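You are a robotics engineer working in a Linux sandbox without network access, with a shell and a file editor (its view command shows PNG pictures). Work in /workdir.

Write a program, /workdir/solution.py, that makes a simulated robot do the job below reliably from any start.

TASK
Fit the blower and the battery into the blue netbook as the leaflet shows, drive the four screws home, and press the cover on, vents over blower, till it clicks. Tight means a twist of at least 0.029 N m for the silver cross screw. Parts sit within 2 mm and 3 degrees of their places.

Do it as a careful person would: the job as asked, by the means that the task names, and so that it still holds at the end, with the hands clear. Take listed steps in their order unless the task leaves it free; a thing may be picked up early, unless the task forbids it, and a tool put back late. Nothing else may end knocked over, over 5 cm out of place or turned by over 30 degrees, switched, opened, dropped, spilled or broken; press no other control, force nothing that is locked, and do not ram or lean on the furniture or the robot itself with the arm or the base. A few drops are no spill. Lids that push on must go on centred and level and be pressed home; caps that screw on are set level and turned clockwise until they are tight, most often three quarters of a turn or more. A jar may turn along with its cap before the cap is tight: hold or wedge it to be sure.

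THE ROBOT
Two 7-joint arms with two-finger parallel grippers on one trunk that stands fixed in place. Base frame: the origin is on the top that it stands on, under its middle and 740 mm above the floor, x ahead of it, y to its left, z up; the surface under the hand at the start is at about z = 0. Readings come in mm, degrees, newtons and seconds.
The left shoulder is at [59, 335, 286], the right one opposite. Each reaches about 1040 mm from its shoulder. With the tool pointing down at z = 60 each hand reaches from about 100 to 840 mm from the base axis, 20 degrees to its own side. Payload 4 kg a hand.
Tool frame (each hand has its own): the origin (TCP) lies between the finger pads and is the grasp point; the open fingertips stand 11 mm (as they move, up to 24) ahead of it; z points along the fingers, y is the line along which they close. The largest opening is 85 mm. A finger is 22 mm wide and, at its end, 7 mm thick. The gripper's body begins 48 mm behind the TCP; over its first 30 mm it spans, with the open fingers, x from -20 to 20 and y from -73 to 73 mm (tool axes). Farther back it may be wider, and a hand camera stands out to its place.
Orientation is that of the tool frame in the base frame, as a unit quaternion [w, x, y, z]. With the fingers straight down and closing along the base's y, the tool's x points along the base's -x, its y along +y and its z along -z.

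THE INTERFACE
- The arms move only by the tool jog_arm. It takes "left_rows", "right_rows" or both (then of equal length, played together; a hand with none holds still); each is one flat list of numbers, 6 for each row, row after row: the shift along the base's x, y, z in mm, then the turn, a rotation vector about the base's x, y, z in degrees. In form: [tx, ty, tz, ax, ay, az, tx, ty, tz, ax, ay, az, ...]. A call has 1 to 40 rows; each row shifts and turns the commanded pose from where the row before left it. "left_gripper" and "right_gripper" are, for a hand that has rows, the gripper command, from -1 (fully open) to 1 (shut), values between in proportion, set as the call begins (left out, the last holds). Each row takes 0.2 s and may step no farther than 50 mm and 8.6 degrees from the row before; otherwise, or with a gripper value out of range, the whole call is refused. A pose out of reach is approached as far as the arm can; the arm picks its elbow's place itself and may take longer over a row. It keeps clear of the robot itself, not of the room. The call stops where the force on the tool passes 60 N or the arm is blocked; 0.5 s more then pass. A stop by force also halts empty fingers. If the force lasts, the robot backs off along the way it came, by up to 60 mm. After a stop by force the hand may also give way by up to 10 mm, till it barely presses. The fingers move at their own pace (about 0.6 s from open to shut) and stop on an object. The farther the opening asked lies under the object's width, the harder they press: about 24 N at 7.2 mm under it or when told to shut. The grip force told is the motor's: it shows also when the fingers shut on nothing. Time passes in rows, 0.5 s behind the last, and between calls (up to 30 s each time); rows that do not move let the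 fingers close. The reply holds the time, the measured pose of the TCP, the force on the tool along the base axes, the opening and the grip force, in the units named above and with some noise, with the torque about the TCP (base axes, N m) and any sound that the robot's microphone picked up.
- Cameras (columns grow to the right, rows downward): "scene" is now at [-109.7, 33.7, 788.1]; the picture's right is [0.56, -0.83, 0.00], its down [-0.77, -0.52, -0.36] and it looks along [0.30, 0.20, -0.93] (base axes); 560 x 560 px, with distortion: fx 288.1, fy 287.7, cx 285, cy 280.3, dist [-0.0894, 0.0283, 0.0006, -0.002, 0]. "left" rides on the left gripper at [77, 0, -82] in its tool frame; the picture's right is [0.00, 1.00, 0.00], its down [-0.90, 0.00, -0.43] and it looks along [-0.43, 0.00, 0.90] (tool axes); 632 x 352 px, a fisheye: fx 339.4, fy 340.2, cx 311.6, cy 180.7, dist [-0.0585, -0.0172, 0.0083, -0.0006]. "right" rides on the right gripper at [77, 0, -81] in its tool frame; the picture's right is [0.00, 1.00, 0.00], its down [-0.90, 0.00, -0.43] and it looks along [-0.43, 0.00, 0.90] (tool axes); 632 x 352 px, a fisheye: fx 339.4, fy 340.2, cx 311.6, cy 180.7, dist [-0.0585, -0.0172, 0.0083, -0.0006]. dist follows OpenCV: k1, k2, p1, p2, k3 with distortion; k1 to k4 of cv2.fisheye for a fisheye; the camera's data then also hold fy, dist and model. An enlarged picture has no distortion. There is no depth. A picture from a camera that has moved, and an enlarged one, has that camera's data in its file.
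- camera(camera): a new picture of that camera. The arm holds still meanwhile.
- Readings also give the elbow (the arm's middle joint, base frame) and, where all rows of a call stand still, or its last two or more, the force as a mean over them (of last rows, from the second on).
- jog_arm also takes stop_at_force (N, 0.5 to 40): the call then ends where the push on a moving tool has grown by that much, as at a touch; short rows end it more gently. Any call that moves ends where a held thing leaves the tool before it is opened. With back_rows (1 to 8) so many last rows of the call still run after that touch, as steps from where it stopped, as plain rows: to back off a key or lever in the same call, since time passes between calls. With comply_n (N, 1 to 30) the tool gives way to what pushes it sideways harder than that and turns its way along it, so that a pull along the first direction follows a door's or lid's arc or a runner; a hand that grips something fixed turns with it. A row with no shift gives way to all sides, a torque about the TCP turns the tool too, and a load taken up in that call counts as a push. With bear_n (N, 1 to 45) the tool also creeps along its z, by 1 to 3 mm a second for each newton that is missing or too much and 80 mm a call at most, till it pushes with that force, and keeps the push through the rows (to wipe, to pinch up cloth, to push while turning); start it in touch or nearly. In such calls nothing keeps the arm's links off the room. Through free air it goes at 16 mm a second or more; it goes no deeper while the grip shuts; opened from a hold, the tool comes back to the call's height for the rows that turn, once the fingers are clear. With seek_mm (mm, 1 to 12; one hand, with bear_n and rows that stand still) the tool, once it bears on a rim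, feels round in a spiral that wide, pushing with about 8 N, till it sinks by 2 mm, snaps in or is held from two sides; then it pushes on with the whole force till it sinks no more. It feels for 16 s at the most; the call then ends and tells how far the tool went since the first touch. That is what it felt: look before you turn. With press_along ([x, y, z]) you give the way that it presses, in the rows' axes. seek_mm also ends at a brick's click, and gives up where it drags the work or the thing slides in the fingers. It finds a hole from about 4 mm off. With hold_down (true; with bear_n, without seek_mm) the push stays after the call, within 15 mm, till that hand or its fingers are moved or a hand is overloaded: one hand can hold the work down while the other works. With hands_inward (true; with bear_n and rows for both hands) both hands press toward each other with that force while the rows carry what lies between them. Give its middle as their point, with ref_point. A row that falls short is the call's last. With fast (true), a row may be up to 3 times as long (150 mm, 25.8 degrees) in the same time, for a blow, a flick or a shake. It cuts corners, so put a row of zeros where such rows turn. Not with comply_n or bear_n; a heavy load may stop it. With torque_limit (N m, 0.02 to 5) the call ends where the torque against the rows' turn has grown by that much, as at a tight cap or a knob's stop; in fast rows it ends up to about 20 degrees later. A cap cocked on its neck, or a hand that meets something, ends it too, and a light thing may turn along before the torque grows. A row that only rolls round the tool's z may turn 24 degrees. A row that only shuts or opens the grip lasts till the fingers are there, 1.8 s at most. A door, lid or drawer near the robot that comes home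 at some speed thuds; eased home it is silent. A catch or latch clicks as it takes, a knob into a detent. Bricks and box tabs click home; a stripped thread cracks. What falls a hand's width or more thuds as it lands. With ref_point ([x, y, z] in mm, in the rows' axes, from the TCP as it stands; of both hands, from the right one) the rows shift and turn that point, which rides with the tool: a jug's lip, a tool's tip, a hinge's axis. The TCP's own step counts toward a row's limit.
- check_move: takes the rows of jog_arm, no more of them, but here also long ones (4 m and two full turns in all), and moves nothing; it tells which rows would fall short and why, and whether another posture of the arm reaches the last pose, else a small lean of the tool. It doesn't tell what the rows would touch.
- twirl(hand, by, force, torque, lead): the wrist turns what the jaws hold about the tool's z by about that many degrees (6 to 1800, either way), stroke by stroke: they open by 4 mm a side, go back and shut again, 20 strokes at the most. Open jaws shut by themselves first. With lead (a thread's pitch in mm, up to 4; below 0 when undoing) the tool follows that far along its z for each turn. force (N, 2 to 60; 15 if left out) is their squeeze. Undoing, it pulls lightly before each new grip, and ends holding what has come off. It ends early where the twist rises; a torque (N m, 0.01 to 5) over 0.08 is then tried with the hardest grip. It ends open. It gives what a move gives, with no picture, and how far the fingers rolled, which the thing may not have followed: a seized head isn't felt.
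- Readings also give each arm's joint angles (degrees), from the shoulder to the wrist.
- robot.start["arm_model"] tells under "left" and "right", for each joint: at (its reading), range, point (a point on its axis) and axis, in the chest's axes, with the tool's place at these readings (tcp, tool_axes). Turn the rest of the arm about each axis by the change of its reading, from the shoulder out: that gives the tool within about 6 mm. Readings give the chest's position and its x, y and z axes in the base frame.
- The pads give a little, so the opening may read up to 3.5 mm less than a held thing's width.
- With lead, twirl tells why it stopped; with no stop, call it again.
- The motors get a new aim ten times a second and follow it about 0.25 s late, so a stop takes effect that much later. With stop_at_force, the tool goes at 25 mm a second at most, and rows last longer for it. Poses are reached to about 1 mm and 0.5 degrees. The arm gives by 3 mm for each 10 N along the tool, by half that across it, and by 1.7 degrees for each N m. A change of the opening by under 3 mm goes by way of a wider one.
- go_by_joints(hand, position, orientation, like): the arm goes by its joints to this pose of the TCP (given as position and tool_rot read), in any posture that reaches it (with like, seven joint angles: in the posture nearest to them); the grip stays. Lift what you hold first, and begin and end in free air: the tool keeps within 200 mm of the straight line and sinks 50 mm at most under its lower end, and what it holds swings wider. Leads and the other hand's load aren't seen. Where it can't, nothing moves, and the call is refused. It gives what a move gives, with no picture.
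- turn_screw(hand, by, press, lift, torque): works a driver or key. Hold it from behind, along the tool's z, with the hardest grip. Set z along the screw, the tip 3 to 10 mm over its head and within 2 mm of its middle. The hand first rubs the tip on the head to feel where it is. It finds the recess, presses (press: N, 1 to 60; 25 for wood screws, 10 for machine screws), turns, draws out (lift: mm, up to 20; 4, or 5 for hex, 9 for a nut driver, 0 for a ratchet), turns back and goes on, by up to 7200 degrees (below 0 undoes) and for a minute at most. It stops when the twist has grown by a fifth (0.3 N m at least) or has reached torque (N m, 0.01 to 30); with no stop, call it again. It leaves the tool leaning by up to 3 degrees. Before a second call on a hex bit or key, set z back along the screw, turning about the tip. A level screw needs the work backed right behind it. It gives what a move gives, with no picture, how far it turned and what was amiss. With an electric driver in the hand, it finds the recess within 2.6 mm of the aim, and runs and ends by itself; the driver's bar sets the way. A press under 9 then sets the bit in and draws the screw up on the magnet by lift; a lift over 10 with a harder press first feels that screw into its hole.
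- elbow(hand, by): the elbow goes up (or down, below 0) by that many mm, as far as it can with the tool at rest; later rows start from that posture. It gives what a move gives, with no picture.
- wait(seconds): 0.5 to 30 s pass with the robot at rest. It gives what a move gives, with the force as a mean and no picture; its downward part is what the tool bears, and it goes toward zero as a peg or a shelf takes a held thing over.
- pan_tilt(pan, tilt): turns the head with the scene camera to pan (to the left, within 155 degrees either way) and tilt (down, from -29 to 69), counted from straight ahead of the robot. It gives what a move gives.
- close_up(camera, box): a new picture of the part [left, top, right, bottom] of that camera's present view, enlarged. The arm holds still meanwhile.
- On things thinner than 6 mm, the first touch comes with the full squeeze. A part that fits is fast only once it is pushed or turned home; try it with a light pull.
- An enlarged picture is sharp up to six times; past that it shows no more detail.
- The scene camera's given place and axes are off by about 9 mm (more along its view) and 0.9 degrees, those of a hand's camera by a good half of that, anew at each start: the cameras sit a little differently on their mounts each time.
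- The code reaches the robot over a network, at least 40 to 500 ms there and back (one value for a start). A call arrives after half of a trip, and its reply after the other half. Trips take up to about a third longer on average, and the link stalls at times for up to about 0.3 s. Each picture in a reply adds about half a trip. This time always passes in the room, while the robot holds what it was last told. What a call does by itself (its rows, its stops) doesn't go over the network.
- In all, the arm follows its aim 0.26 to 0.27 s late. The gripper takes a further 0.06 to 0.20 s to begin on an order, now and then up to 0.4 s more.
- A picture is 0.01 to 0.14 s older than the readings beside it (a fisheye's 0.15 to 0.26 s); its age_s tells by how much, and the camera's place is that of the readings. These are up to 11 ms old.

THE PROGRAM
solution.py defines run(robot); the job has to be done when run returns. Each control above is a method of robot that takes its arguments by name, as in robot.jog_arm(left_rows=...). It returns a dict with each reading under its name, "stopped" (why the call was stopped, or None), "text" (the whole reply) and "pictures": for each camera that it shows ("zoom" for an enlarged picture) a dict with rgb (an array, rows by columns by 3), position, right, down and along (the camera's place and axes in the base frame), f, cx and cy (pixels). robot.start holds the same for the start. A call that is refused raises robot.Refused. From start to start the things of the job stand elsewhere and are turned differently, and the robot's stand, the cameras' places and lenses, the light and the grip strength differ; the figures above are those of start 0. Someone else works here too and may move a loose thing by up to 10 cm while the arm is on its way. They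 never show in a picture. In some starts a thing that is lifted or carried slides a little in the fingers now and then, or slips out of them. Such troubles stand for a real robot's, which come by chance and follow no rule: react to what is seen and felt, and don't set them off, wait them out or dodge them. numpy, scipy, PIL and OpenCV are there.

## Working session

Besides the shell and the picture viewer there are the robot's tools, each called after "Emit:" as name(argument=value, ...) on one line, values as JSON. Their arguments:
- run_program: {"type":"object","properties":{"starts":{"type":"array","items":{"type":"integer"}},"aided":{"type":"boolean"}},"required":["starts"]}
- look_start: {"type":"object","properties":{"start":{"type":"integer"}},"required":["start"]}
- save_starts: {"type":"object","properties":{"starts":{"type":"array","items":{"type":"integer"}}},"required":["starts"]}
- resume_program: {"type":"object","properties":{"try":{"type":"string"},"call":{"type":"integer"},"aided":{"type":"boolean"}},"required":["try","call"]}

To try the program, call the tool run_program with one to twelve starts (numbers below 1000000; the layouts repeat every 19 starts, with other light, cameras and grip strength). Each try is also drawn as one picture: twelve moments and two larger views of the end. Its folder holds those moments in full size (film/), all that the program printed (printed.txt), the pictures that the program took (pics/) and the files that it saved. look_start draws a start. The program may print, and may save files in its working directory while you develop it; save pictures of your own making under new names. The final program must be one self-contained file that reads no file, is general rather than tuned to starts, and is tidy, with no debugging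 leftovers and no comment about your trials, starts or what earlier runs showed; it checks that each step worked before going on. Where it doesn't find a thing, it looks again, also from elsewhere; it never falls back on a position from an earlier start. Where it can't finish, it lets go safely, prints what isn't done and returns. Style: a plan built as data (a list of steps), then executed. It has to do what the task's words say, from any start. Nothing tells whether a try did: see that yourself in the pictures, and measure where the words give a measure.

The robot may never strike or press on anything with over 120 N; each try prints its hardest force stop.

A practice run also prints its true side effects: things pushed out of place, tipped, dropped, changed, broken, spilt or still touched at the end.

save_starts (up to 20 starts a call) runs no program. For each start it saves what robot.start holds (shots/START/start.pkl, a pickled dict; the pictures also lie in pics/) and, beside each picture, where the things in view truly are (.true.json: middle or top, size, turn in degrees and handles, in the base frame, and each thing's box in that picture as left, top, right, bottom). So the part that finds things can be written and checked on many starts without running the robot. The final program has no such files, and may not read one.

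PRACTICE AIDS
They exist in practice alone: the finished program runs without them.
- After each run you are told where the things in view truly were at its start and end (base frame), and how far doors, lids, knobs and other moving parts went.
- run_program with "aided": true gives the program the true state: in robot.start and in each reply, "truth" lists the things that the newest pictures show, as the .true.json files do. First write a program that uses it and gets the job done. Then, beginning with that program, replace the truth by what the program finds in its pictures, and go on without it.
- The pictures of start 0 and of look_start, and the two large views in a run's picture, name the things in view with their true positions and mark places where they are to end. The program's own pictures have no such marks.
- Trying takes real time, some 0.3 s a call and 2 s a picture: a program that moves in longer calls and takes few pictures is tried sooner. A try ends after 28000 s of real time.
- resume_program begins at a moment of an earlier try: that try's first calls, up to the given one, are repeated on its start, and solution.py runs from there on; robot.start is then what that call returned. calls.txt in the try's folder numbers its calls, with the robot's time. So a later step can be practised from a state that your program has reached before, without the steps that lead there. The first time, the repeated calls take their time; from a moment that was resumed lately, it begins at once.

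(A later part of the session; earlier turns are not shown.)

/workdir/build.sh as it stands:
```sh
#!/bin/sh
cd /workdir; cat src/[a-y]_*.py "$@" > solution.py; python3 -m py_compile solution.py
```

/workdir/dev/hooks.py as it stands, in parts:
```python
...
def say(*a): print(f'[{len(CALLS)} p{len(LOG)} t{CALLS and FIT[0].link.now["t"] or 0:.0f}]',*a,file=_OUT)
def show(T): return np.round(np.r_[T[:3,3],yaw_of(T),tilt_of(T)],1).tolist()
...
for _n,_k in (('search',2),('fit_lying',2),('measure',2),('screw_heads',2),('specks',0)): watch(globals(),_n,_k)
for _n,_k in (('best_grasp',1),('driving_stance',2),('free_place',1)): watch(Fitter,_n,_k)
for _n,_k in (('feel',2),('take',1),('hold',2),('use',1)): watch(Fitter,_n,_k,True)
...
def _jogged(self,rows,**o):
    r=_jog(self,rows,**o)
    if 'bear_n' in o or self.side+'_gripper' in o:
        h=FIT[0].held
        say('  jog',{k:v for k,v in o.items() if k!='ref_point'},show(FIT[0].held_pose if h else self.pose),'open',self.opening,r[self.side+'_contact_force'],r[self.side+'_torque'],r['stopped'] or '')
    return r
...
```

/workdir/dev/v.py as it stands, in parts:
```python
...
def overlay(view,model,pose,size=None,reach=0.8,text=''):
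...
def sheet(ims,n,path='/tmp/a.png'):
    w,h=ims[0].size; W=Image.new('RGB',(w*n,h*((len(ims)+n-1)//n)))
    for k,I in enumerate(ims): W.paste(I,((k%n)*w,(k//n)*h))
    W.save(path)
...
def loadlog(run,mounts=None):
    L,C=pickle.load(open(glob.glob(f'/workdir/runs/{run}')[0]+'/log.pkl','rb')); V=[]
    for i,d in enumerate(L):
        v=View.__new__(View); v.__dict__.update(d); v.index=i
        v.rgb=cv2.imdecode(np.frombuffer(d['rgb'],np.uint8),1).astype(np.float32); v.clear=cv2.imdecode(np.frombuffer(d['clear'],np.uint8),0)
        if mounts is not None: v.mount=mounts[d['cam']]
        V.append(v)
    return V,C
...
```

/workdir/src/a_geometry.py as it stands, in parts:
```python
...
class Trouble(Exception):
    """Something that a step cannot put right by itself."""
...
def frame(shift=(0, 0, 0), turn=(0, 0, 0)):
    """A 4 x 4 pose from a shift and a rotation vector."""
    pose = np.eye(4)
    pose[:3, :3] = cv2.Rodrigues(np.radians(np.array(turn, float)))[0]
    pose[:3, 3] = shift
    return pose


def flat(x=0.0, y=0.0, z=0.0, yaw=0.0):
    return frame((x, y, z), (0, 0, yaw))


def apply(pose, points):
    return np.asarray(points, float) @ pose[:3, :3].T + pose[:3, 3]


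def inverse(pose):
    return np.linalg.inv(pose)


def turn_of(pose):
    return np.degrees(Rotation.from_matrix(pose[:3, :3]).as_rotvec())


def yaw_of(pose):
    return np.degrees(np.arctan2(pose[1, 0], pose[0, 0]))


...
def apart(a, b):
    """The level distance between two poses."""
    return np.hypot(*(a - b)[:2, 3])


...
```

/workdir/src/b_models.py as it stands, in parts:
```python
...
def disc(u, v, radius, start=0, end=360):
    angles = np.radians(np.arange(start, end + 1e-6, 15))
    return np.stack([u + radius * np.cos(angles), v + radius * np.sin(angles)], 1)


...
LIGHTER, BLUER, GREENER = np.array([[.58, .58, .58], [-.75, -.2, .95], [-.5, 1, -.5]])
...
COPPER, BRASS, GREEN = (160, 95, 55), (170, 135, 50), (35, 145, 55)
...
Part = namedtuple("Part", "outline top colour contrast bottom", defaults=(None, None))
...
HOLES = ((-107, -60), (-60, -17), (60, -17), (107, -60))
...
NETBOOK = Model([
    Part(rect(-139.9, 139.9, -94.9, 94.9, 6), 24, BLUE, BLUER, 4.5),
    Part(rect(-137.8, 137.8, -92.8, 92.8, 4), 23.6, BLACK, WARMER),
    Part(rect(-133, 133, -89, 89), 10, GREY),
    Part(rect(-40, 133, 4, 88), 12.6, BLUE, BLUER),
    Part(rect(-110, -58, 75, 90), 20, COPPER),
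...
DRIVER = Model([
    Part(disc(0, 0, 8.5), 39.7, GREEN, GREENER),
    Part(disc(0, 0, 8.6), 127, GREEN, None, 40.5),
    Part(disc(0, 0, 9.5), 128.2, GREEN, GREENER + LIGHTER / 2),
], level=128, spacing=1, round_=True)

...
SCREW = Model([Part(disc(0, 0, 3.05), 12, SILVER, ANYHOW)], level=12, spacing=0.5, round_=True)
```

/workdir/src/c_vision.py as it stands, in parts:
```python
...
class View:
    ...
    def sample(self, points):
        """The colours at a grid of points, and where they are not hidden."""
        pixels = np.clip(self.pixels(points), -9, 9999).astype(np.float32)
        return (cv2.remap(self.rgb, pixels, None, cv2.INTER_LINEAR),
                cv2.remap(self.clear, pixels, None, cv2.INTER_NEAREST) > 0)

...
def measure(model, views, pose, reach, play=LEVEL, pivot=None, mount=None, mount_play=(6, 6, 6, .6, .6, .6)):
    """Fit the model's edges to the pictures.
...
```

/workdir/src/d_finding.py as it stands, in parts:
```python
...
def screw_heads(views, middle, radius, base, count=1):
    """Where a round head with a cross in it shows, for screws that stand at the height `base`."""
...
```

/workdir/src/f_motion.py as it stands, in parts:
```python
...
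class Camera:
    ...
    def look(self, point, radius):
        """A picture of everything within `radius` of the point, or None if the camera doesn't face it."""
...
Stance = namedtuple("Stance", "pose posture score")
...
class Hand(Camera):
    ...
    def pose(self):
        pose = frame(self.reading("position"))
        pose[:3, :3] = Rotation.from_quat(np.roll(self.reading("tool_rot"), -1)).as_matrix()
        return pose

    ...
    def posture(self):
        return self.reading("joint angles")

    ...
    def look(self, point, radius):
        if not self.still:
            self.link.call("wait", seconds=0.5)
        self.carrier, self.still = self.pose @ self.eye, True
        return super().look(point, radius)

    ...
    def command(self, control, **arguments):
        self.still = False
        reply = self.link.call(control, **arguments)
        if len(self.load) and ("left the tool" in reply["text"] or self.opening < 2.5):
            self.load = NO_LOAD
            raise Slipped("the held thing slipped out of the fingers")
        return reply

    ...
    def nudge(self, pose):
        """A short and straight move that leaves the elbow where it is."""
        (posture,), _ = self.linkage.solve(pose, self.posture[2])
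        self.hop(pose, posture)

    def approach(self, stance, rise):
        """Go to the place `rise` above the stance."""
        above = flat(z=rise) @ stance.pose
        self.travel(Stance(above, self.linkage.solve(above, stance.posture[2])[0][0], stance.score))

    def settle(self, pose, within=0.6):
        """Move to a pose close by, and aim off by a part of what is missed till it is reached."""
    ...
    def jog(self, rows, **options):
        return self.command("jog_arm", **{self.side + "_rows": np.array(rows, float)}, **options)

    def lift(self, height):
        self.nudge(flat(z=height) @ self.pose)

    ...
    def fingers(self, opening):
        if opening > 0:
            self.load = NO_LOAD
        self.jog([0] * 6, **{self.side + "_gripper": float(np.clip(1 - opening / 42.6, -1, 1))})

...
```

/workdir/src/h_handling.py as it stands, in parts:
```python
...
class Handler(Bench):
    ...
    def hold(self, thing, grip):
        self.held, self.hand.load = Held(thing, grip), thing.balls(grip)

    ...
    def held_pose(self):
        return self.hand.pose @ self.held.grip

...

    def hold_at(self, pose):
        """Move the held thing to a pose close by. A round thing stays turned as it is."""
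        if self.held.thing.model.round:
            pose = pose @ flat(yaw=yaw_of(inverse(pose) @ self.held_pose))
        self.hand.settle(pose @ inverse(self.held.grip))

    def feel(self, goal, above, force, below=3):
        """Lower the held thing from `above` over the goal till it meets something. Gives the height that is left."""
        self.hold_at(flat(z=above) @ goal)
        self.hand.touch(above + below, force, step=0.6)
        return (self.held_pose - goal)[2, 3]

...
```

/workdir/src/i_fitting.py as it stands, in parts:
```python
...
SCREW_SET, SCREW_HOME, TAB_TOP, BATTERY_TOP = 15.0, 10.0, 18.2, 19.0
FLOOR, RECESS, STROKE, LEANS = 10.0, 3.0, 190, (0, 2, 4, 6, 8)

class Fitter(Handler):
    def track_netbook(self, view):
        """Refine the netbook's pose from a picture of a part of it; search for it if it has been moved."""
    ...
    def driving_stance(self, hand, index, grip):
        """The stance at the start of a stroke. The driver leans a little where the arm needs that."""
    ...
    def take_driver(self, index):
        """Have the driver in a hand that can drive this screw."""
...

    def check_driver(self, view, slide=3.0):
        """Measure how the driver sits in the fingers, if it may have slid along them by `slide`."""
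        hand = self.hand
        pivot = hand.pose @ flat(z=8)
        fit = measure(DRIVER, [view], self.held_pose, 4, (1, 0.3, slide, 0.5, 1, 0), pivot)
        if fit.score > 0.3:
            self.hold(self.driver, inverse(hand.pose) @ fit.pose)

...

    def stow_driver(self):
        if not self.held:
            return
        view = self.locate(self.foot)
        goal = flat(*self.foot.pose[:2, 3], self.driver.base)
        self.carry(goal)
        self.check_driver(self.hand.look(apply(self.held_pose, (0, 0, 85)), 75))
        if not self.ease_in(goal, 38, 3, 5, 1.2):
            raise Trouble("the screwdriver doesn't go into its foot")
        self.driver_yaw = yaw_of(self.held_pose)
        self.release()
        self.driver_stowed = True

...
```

View /tmp/a.png

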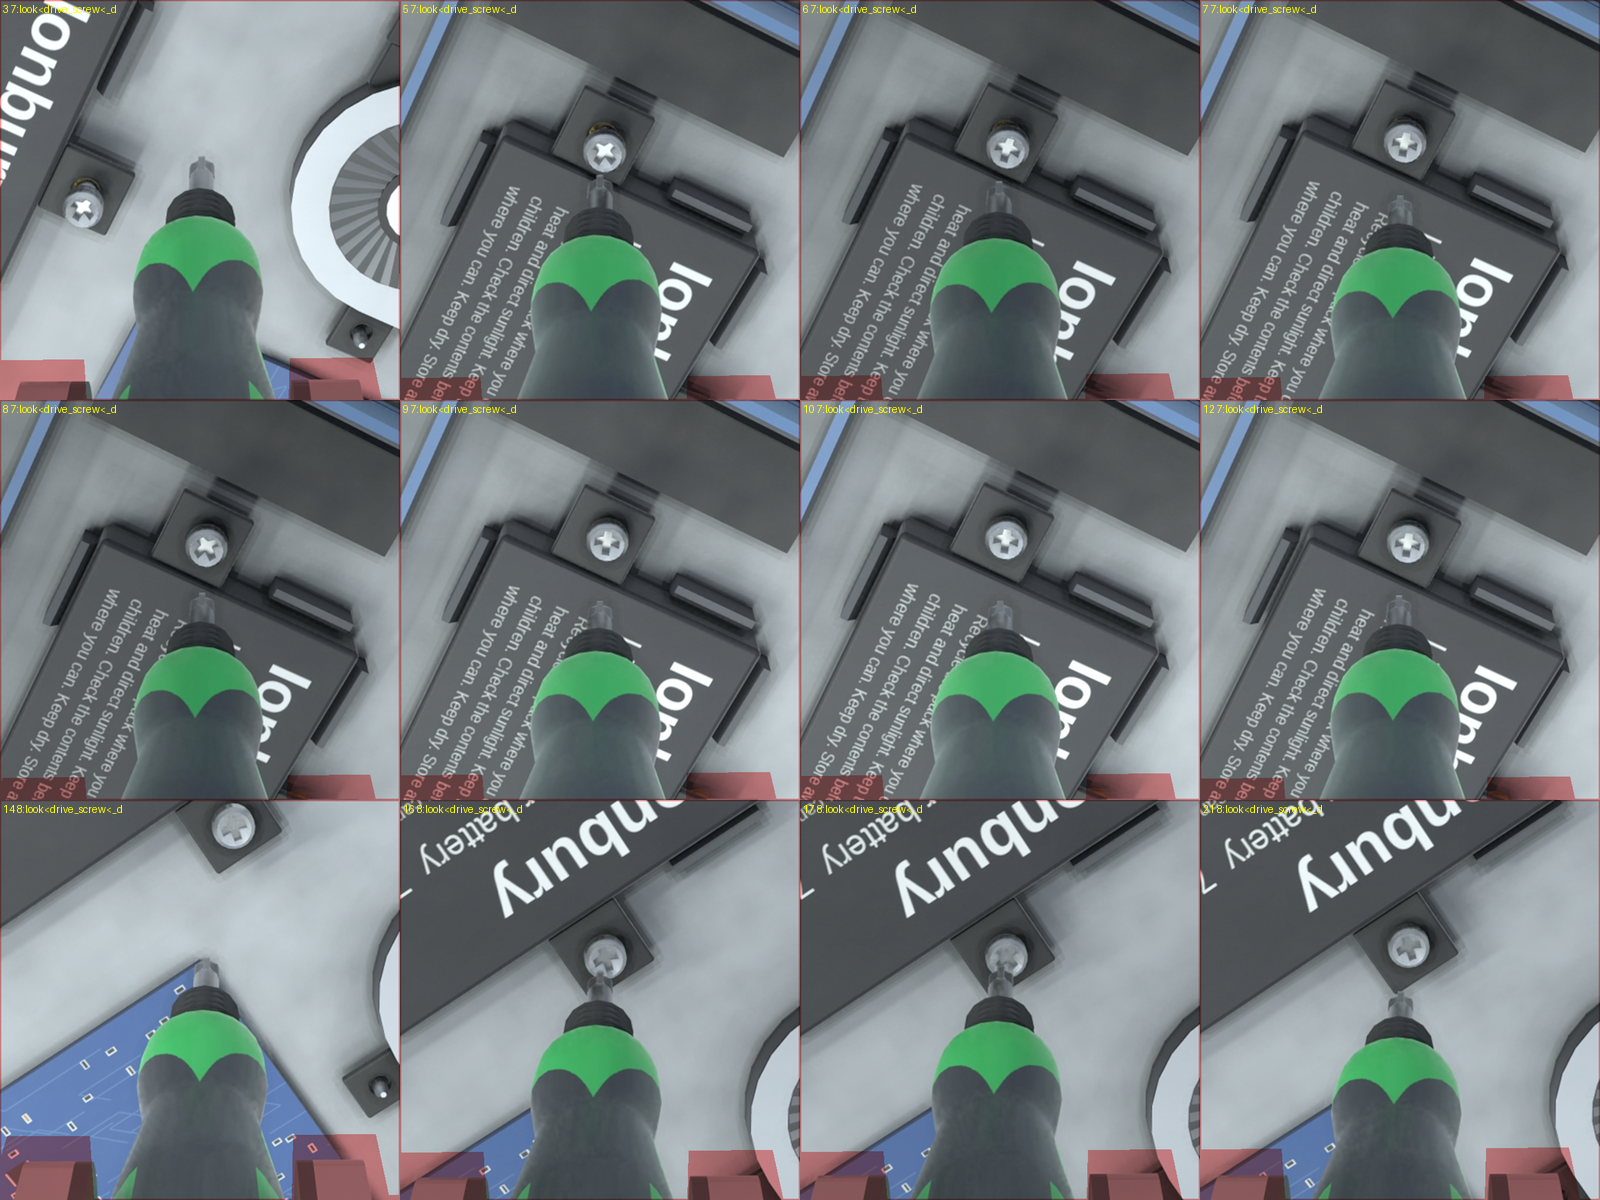

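```bash
cd /workdir/dev; cat > d2.py <<'EOF'
from v import *
V,C=loadlog('033_start0')
ims=[]
for i in (3,5):
    v=V[i]; P=v.tool@v.held[1]
    print(v.f,v.rgb.shape,np.round(v.held[1],3),v.mount)
    # unwrap on the plane through the driver's axis, square to the tool's x
    T=v.tool; tip=P[:3,3]; up=P[:3,2]; side=T[:3,1]
    hs=np.arange(60,-12,-0.1); ws=np.arange(-14,14,0.1)
    g=tip+hs[:,None,None]*up+ws[None,:,None]*side
    im,_=v.sample(g); I=Image.fromarray((255*(im/255)**0.7).astype(np.uint8)).resize((420,1080)); d=ImageDraw.Draw(I)
    for h in range(-10,60,5): y=(60-h)*15; d.line([0,y,20,y],fill=(255,0,0)); d.text((22,y-5),str(h),fill=(255,0,0))
    for w in range(-12,13,2): x=(w+14)*15; d.line([x,1060,x,1080],fill=(255,0,0)); d.text((x-4,1048),str(w),fill=(255,0,0))
    ims.append(I)
    ims.append(overlay(v,DRIVER,P,1080).crop((330,0,750,1080)))
sheet(ims,4)
V,C=loadlog('031_start0'); t=0
for c,a,r,_ in C[30:50]:
    if 't' in r: print(c,round(r['t']-t,1),len(a.get('right_rows',[]))//6,r.get('right_joint angles')); t=r['t']
EOF
python3 d2.py
```

```text
1975.7 (632, 632, 3) [[  0.54   0.84   0.    -0.18]
 [  0.84  -0.54  -0.     0.31]
 [  0.     0.    -1.   106.2 ]
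 [  0.     0.     0.     1.  ]] [ 1.58  3.96 -2.28  0.31 -0.3   0.61]
1984.0 (632, 632, 3) [[  0.54   0.84   0.01  -0.47]
 [  0.84  -0.54  -0.     0.28]
 [  0.     0.01  -1.   106.22]
 [  0.     0.     0.     1.  ]] [ 1.58  3.96 -2.28  0.31 -0.3   0.61]
go_by_joints 694.5 0 [65.7, 62.0, -35.5, 43.0, 32.6, 82.9, 25.0]
go_by_joints 1.2 0 [65.7, 62.0, -35.5, 43.0, 32.6, 82.9, 25.0]
go_by_joints 1.2 0 [65.9, 62.0, -35.4, 42.8, 32.6, 83.0, 24.9]
jog_arm 3.9 2 [68.4, 59.2, -18.9, 44.8, 15.2, 78.0, -60.7]
go_by_joints 1.3 0 [68.4, 58.9, -18.9, 44.6, 15.0, 78.6, -60.6]
go_by_joints 5.5 0 [66.0, 61.6, -34.1, 43.5, 31.5, 82.1, 25.2]
jog_arm 4.0 2 [68.5, 59.2, -17.7, 44.5, 13.7, 78.2, -60.1]
go_by_joints 1.4 0 [68.4, 59.2, -17.7, 43.5, 13.5, 79.3, -59.7]
go_by_joints 5.5 0 [66.3, 62.0, -34.2, 42.4, 31.5, 83.1, 25.6]
go_by_joints 1.2 0 [66.3, 62.0, -34.2, 42.4, 31.5, 83.1, 25.6]
go_by_joints 1.3 0 [66.3, 62.0, -34.2, 42.4, 31.5, 83.1, 25.6]
go_by_joints 1.4 0 [66.1, 62.0, -34.2, 42.6, 31.5, 83.0, 25.6]
jog_arm 3.9 2 [68.4, 59.0, -17.9, 44.6, 13.5, 78.3, -60.0]
go_by_joints 1.3 0 [68.4, 59.1, -17.9, 43.3, 13.2, 79.7, -59.7]
go_by_joints 5.4 0 [64.9, 62.0, -37.7, 43.4, 34.3, 83.0, 24.1]
go_by_joints 1.3 0 [64.9, 62.0, -37.7, 43.4, 34.3, 83.0, 24.1]
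go_by_joints 1.2 0 [64.9, 62.0, -37.7, 43.4, 34.3, 83.0, 24.1]
go_by_joints 1.4 0 [65.1, 62.1, -37.7, 43.0, 34.3, 83.3, 24.1]
jog_arm 3.8 2 [67.8, 59.2, -20.9, 45.4, 17.0, 77.7, -62.1]
go_by_joints 1.3 0 [67.7, 59.0, -20.8, 44.9, 16.8, 78.4, -61.9]
```

View /tmp/a.png

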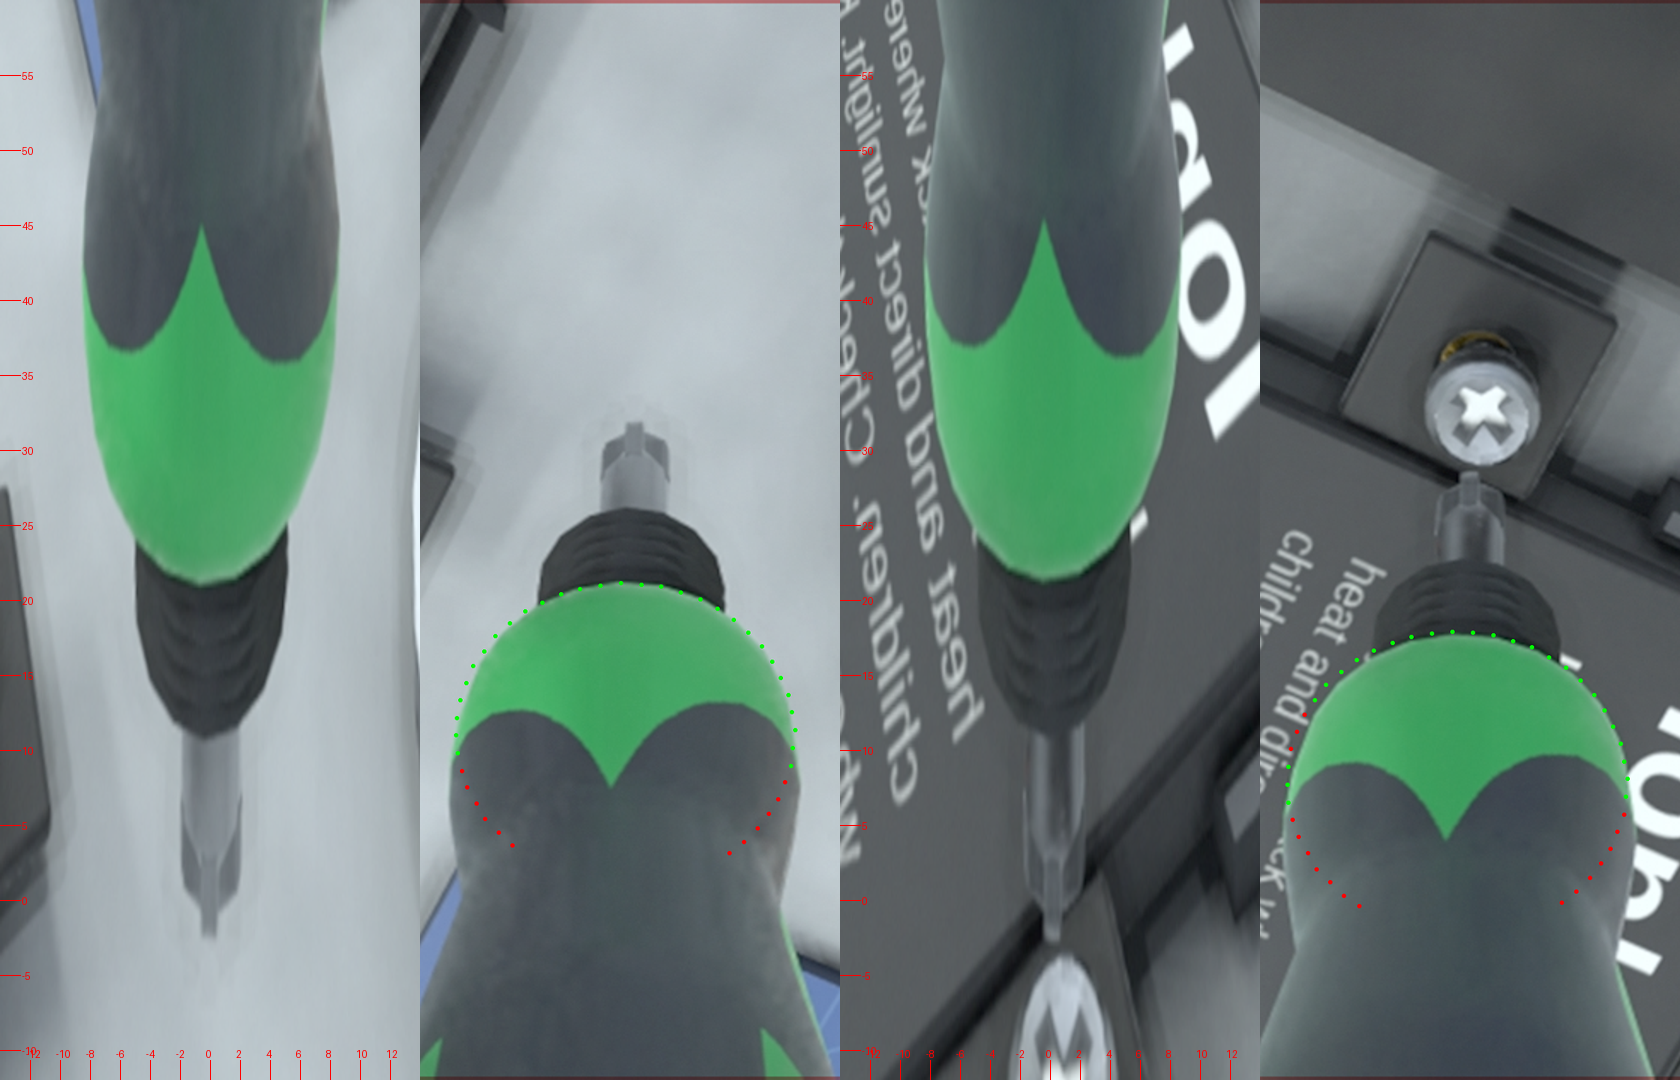

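```bash
cd /workdir; python3 - <<'EOF'
p='src/b_models.py'; s=open(p).read()
s=s.replace("""    Part(disc(0, 0, 8.6), 127, GREEN, None, 40.5),
""","""    Part(disc(0, 0, 8.6), 52, GREEN, None, 40.5),
    Part(disc(0, 0, 8.6), 127, GREEN, None, 52),
""").replace("], level=128, spacing=1, round_=True)","], level=128, spacing=0.7, round_=True)")
open(p,'w').write(s)

p='src/f_motion.py'; s=open(p).read()
s=s.replace('''    def lift(self, height):''','''    def roll(self, angle, pose, first=(), **options):
        """After the `first` rows, turn the tool about the z axis of `pose`, which rides with it."""
        count = int(np.ceil(abs(angle) / 8.5))
        return self.jog([*first] + [[0, 0, 0, *(angle / count * pose[:3, 2])]] * count,
                        ref_point=(pose - self.pose)[:3, 3], **options)

    def lift(self, height):''')
open(p,'w').write(s)

p='src/i_fitting.py'; s=open(p).read()
a=s.index("    def check_driver"); b=s.index("    def stow_driver")
s=s[:a]+'''    def check_driver(self, view, slide):
        """Measure how the driver sits in the fingers, if it may have slid in them by `slide`."""
        hand = self.hand
        fit = measure(DRIVER, [view], self.held_pose, 2 + slide, (slide / 3, 0.3, slide, 0.3, 3, 0), hand.pose @ flat(z=8))
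        if fit.score > 0.4:
            self.hold(self.driver, inverse(hand.pose) @ fit.pose)
        return fit.score > 0.4

    def gauge_driver(self, index, axis):
        """Find the driver's tip: by a touch on the netbook's floor, and by a picture."""
        hand = self.hand
        floor = flat(*apply(self.netbook.pose, (0.78 * HOLES[index][0], -5, FLOOR))) @ axis
        self.hold_at(flat(z=32) @ floor, 2)
        drop = self.feel(floor, 7, 2, below=8)
        self.hold(self.driver, inverse(hand.pose) @ flat(z=-drop) @ self.held_pose)
        hand.lift(32)
        self.check_driver(hand.look(apply(self.held_pose, (0, 0, 85)), 75), 0.3)

    def aim_at_screw(self, head):
        """From one picture: how the driver sits in the fingers, and where the screw's head is now."""
        view = self.hand.look(apply(self.held_pose, (0, 0, 10)), 24)
        before = self.held_pose
        if not self.check_driver(view, 0.1) or apart(before, self.held_pose) > 2.5:
            raise Trouble("the screwdriver has slid in the fingers")
        seen = screw_heads([view], head, 4, head[2] - SCREW.level)
        if not seen or seen[0].ring < 0.55:
            raise Trouble("the screw is not under the screwdriver")
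        return np.r_[seen[0].pose[:2, 3], head[2]]

    def drive_screw(self, index):
        self.take_driver(index)
        hand = self.hand
        stance = self.driving_stance(hand, index, self.held.grip)
        hand.approach(stance, 22)
        axis = frame(turn=turn_of(stance.pose @ self.held.grip))
        view = hand.look(apply(self.held_pose, (0, 0, 85)), 75)
        self.check_driver(view, 3)
        self.track_netbook(view)
        self.gauge_driver(index, axis)
        head = self.hole(index, SCREW_SET + SCREW.level)[:3, 3]
        for _ in range(30):
            hover = flat(*head) @ axis @ flat(z=13) @ inverse(self.held.grip)
            if abs(hand.posture[2]) > 30:
                hand.approach(Stance(hover, stance.posture, 0), 15)
            hand.settle(hover, 3)
            head = self.aim_at_screw(head)
            hand.settle(flat(*head) @ axis @ flat(z=2.5) @ inverse(self.held.grip), 1)
            reply = hand.roll(-STROKE, self.held_pose, [[0] * 6] * 3, bear_n=PRESS, torque_limit=0.07, **EXTRA)
            top = self.held_pose[2, 3] + RECESS
            if head[2] - 1.5 < top < head[2] + 0.5:
                head[2] = max(top, SCREW_HOME + SCREW.level)
            tight = reply["stopped"] and top < SCREW_HOME + SCREW.level + 1 and self.tighten()
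            hand.nudge(flat(*(head[2] + 13 - self.held_pose[2, 3]) * axis[:3, 2]) @ hand.pose)
            if tight:
                return hand.lift(12)
            hand.roll((yaw_of(inverse(self.held_pose) @ axis) + 90) % 360 - 90, self.held_pose)
        raise Trouble("the screw doesn't get tight")

    def twist(self):
        """The mean of several readings of the twist on the driver."""
        axis = self.held_pose[:3, 2]
        return np.mean([self.hand.command("wait", seconds=0.5)[self.hand.side + "_torque"] @ axis for _ in range(6)])

    def tighten(self):
        """Turn on a little at a time till the twist is well over that which counts as tight."""
        for _ in range(3):
            if self.twist() > 2 * TIGHT:
                return True
            self.hand.roll(-8, self.held_pose)
        return False

'''+s[b:]
s=s.replace("FLOOR, RECESS, STROKE, LEANS = 10.0, 3.0, 190, (0, 2, 4, 6, 8)","FLOOR, RECESS, STROKE, LEANS = 10.0, 3.0, 180, (0, 2, 4, 6, 8)\nPRESS, TIGHT, EXTRA = 6, 0.029, {}")
s=s.replace("self.check_driver(self.hand.look(apply(self.held_pose, (0, 0, 85)), 75))","self.check_driver(self.hand.look(apply(self.held_pose, (0, 0, 85)), 75), 3)")
open(p,'w').write(s)
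p='src/h_handling.py'; s=open(p).read()
s=s.replace("def hold_at(self, pose):","def hold_at(self, pose, within=0.6):").replace("self.hand.settle(pose @ inverse(self.held.grip))","self.hand.settle(pose @ inverse(self.held.grip), within)")
open(p,'w').write(s)
p='dev/hooks.py'; s=open(p).read()
s=s.replace("('free_place',1))","('free_place',1),('twist',0))")
s=s.replace("'open',self.opening,r[self.side+'_contact_force']","'j3,7',self.posture[[2,6]].round().tolist(),'open',self.opening,r[self.side+'_contact_force']")
open(p,'w').write(s)
EOF
cat > dev/r.py <<'EOF'
RESUME=('030_start0',7); ONLY=(7,8,9,10,11,12,13)
_ds=Fitter.drive_screw
def _d(self,index):
    global LEANS,EXTRA
    LEANS=((0,),(0,),(6,),(0,))[index]; EXTRA=({},dict(comply_n=1.5),{},{})[index]
    for k in range(2):
      try: return _ds(self,index)
      except Trouble as e:
        say('failed',e); EXTRA={}
        if isinstance(e,Slipped): raise
        self.hand.lift(20)
Fitter.drive_screw=_d
EOF
./build.sh dev/hooks.py dev/r.py; cd dev; cat > d3.py <<'EOF'
from v import *
V,C=loadlog('033_start0')
for i in (3,5,6,7,8,9,10,11,12,14,16,17,18,19,20,21):
    v=V[i]; P=v.tool@v.held[1]
    fit=measure(DRIVER,[v],P,2.1,(0.03,0.3,0.1,0.3,3,0),v.tool@flat(z=8))
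    hole=np.array([225,308,26.]) if i<14 else np.array([268,261,26.])
    h=screw_heads([v],hole,4,14)
    print(i,show(inverse(v.tool)@fit.pose),round(fit.score,2),[(x.pose[:2,3],round(x.ring,2),round(x.cross,2)) for x in h])
for i in (2,4,13,15):
    v=V[i]; P=v.tool@v.held[1]
    for slide in (3,.3):
        fit=measure(DRIVER,[v],P,2+slide,(slide/3,0.3,slide,0.3,3,0),v.tool@flat(z=8)); print(i,show(inverse(v.tool)@fit.pose),round(fit.score,2))
    f=measure(NETBOOK,[v],flat(285,200.6,0,-90),2,(0.7, 0.7, 0, 0, 0, 0.2)); print('   nb',show(f.pose),f[1:])
EOF
python3 d3.py
```

```text
3 [ -0.32   0.4  106.21  57.13 179.8 ] 0.87 []
5 [ -0.92   0.54 106.23  57.13 179.33] 0.87 [(array([225.8, 308.7]), np.float32(0.85), np.float32(0.16))]
6 [ -2.44   0.48 106.2   57.14 178.45] 0.87 [(array([225.5, 309.1]), np.float32(0.86), np.float32(0.29))]
7 [ -4.27   0.69 106.14  57.16 177.38] 0.84 [(array([225.5, 309.5]), np.float32(0.88), np.float32(0.41))]
8 [ -3.77   0.48 106.16  57.15 177.67] 0.87 [(array([225.2, 309.7]), np.float32(0.87), np.float32(0.21))]
9 [ -5.95   0.29 106.05  57.18 176.4 ] 0.87 [(array([225.4, 310. ]), np.float32(0.88), np.float32(0.44))]
10 [ -5.79   0.33 106.06  57.18 176.5 ] 0.87 [(array([225.4, 310. ]), np.float32(0.88), np.float32(0.4))]
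11 [ -6.37   0.34 106.03  57.19 176.16] 0.86 [(array([225.5, 309.8]), np.float32(0.89), np.float32(0.42))]
12 [ -4.25   0.1  106.14  57.16 177.39] 0.87 [(array([225.7, 310.5]), np.float32(0.89), np.float32(0.37))]
14 [ -4.59   0.28 106.39  57.15 177.78] 0.87 [(array([269.5, 262.2]), np.float32(0.88), np.float32(0.37))]
16 [ -5.5    0.19 106.31  57.18 176.59] 0.89 [(array([269.2, 262.1]), np.float32(0.72), np.float32(0.52))]
17 [ -4.44   0.38 106.37  57.17 177.21] 0.89 [(array([268.6, 263. ]), np.float32(0.67), np.float32(0.17))]
18 [ -7.17   0.33 106.2   57.21 175.62] 0.89 [(array([269.2, 262.4]), np.float32(0.88), np.float32(0.44))]
19 [ -6.26   0.36 106.27  57.19 176.15] 0.89 [(array([268.6, 262.7]), np.float32(0.88), np.float32(0.48))]
20 [ -6.92   0.53 106.22  57.21 175.76] 0.89 [(array([268.6, 263.1]), np.float32(0.89), np.float32(0.47))]
21 [ -9.12   0.66 106.04  57.25 174.47] 0.89 [(array([268.1, 263.3]), np.float32(0.9), np.float32(0.57))]
2 [ -1.48   0.34 108.08  57.13 179.24] 0.5
2 [  0.31   0.38 106.17  57.13 179.49] 0.63
   nb [285.29 201.66   0.   -90.12   0.  ] (np.float64(0.8061224489795918), np.float64(0.3344947735191638))
4 [ -3.4    0.24 109.67  57.15 177.74] 0.51
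4 [ -0.53   0.37 106.48  57.13 179.66] 0.59
   nb [285.87 201.21   0.   -90.09   0.  ] (np.float64(0.7831325301204819), np.float64(0.4268292682926829))
13 [ -5.46  -0.05 106.12  57.17 176.8 ] 0.56
13 [ -5.47  -0.02 105.98  57.17 176.69] 0.55
   nb [285.58 201.76   0.   -90.26   0.  ] (np.float64(0.7255813953488373), np.float64(0.367595818815331))
15 [ -6.73  -0.02 108.42  57.2  176.05] 0.54
15 [ -4.62   0.06 106.6   57.15 177.74] 0.63
   nb [285.72 202.26   0.   -90.29   0.  ] (np.float64(0.7616822429906542), np.float64(0.36585365853658536))
```

```bash
cd /workdir; python3 - <<'EOF'
p='src/b_models.py'; s=open(p).read()
s=s.replace("""    Part(disc(0, 0, 9.5), 128.2, GREEN, GREENER + LIGHTER / 2),
""","")
open(p,'w').write(s)
p='src/i_fitting.py'; s=open(p).read()
a=s.index("    def check_driver"); b=s.index("    def gauge_driver")
s=s[:a]+'''    def check_driver(self, reach=8):
        """Measure how the driver has swung in the fingers. Gives the picture."""
        hand = self.hand
        view = hand.look(apply(self.held_pose, (0, 0, 12)), 21 + reach)
        fit = measure(DRIVER, [view], self.held_pose, reach, (0, 0.3, 0, 0.3, 4, 0), hand.pose @ flat(z=8))
        if fit.score < 0.5:
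            raise Trouble("the screwdriver has slid in the fingers")
        self.hold(self.driver, inverse(hand.pose) @ fit.pose)
        return view

'''+s[b:]
s=s.replace("""        self.hold_at(flat(z=32) @ floor, 2)
        drop = self.feel(floor, 7, 2, below=8)
""","""        self.hold_at(flat(z=34) @ floor, 2)
        drop = self.feel(floor, 10, 2, below=8)
""").replace("""        hand.lift(32)
        self.check_driver(hand.look(apply(self.held_pose, (0, 0, 85)), 75), 0.3)
""","""        hand.lift(32)
        self.check_driver()
""").replace("""        view = self.hand.look(apply(self.held_pose, (0, 0, 10)), 24)
        before = self.held_pose
        if not self.check_driver(view, 0.1) or apart(before, self.held_pose) > 2.5:
""","""        before, view = self.held_pose, self.check_driver(3)
        if apart(before, self.held_pose) > 2.5:
""").replace("""        view = hand.look(apply(self.held_pose, (0, 0, 85)), 75)
        self.check_driver(view, 3)
        self.track_netbook(view)
""","""        self.check_driver()
        self.track_netbook(hand.look(apply(hand.pose, (0, 0, 70)), 110))
""").replace("self.check_driver(self.hand.look(apply(self.held_pose, (0, 0, 85)), 75), 3)","self.check_driver()")
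s=s.replace('''        axis = frame(turn=turn_of(stance.pose @ self.held.grip))
        self.check_driver()
''','''        axis = frame(turn=turn_of(stance.pose @ self.held.grip))
        self.check_driver()
''')
open(p,'w').write(s)
EOF
./build.sh dev/hooks.py dev/r.py; cd dev; cat > d3.py <<'EOF'
from v import *
V,C=loadlog('033_start0')
for i in (2,3,4,5,6,7,9,13,14,21):
    v=V[i]; P=v.tool@V[3].held[1]
    fit=measure(DRIVER,[v],P,8,(0,0.3,0,0.3,4,0),v.tool@flat(z=8))
    print(i,show(inverse(v.tool)@fit.pose),round(fit.score,2))
EOF
python3 d3.py
```

```text
2 [ -0.15   0.35 106.2   57.13 179.9 ] 0.82
3 [ -0.32   0.4  106.2   57.13 179.8 ] 0.87
4 [ -0.28   0.35 106.2   57.13 179.83] 0.82
5 [ -0.73   0.55 106.2   57.13 179.56] 0.87
6 [ -2.25   0.49 106.17  57.14 178.68] 0.87
7 [ -4.08   0.7  106.11  57.15 177.61] 0.84
9 [ -5.77   0.3  106.03  57.17 176.63] 0.87
13 [ -5.41  -0.01 106.05  57.17 176.84] 0.82
14 [ -4.95   0.33 106.08  57.16 177.11] 0.89
21 [ -8.66   0.55 105.82  57.23 174.94] 0.89
```

Emit:
resume_program(try="030_start0", call=328, aided=true)

```text
start 0: the program ran to its end; ended at 2398 s after 862 calls; force stops 0; side effects: none; picture: runs/034_start0/film.png
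truly, at the start (base frame, mm): netbook blower middle [326.0, -134.0, 4.0], turned -74.0 degrees; flat netbook battery middle [306.0, -5.0, 17.0], turned 3.0 degrees; silver cross screw middle [131.0, 125.0, 6.0], turned 73.0 degrees; silver cross screw middle [77.0, -204.0, 6.0], turned -126.0 degrees; silver cross screw middle [241.0, -81.0, 6.0], turned 109.0 degrees; silver cross screw middle [116.0, -67.0, 6.0], turned 140.0 degrees; blue netbook cover middle [177.0, 556.0, 23.0], turned 115.0 degrees; green cross screwdriver middle [488.0, -17.0, 70.0], turned -120.0 degrees; battery rest middle [306.0, -12.0, 6.0], turned 3.0 degrees; screwdriver foot middle [487.0, -17.0, 20.0], turned -120.0 degrees; blue netbook middle [285.0, 200.0, 13.0], turned -90.0 degrees; leaflet middle [579.0, 266.0, 133.0], turned -91.0 degrees; screw rail middle [200.0, -135.0, 9.0], turned -90.0 degrees
truly, at the end (base frame, mm): blue netbook cover middle [281.0, 178.0, 26.0], turned -96.0 degrees
```

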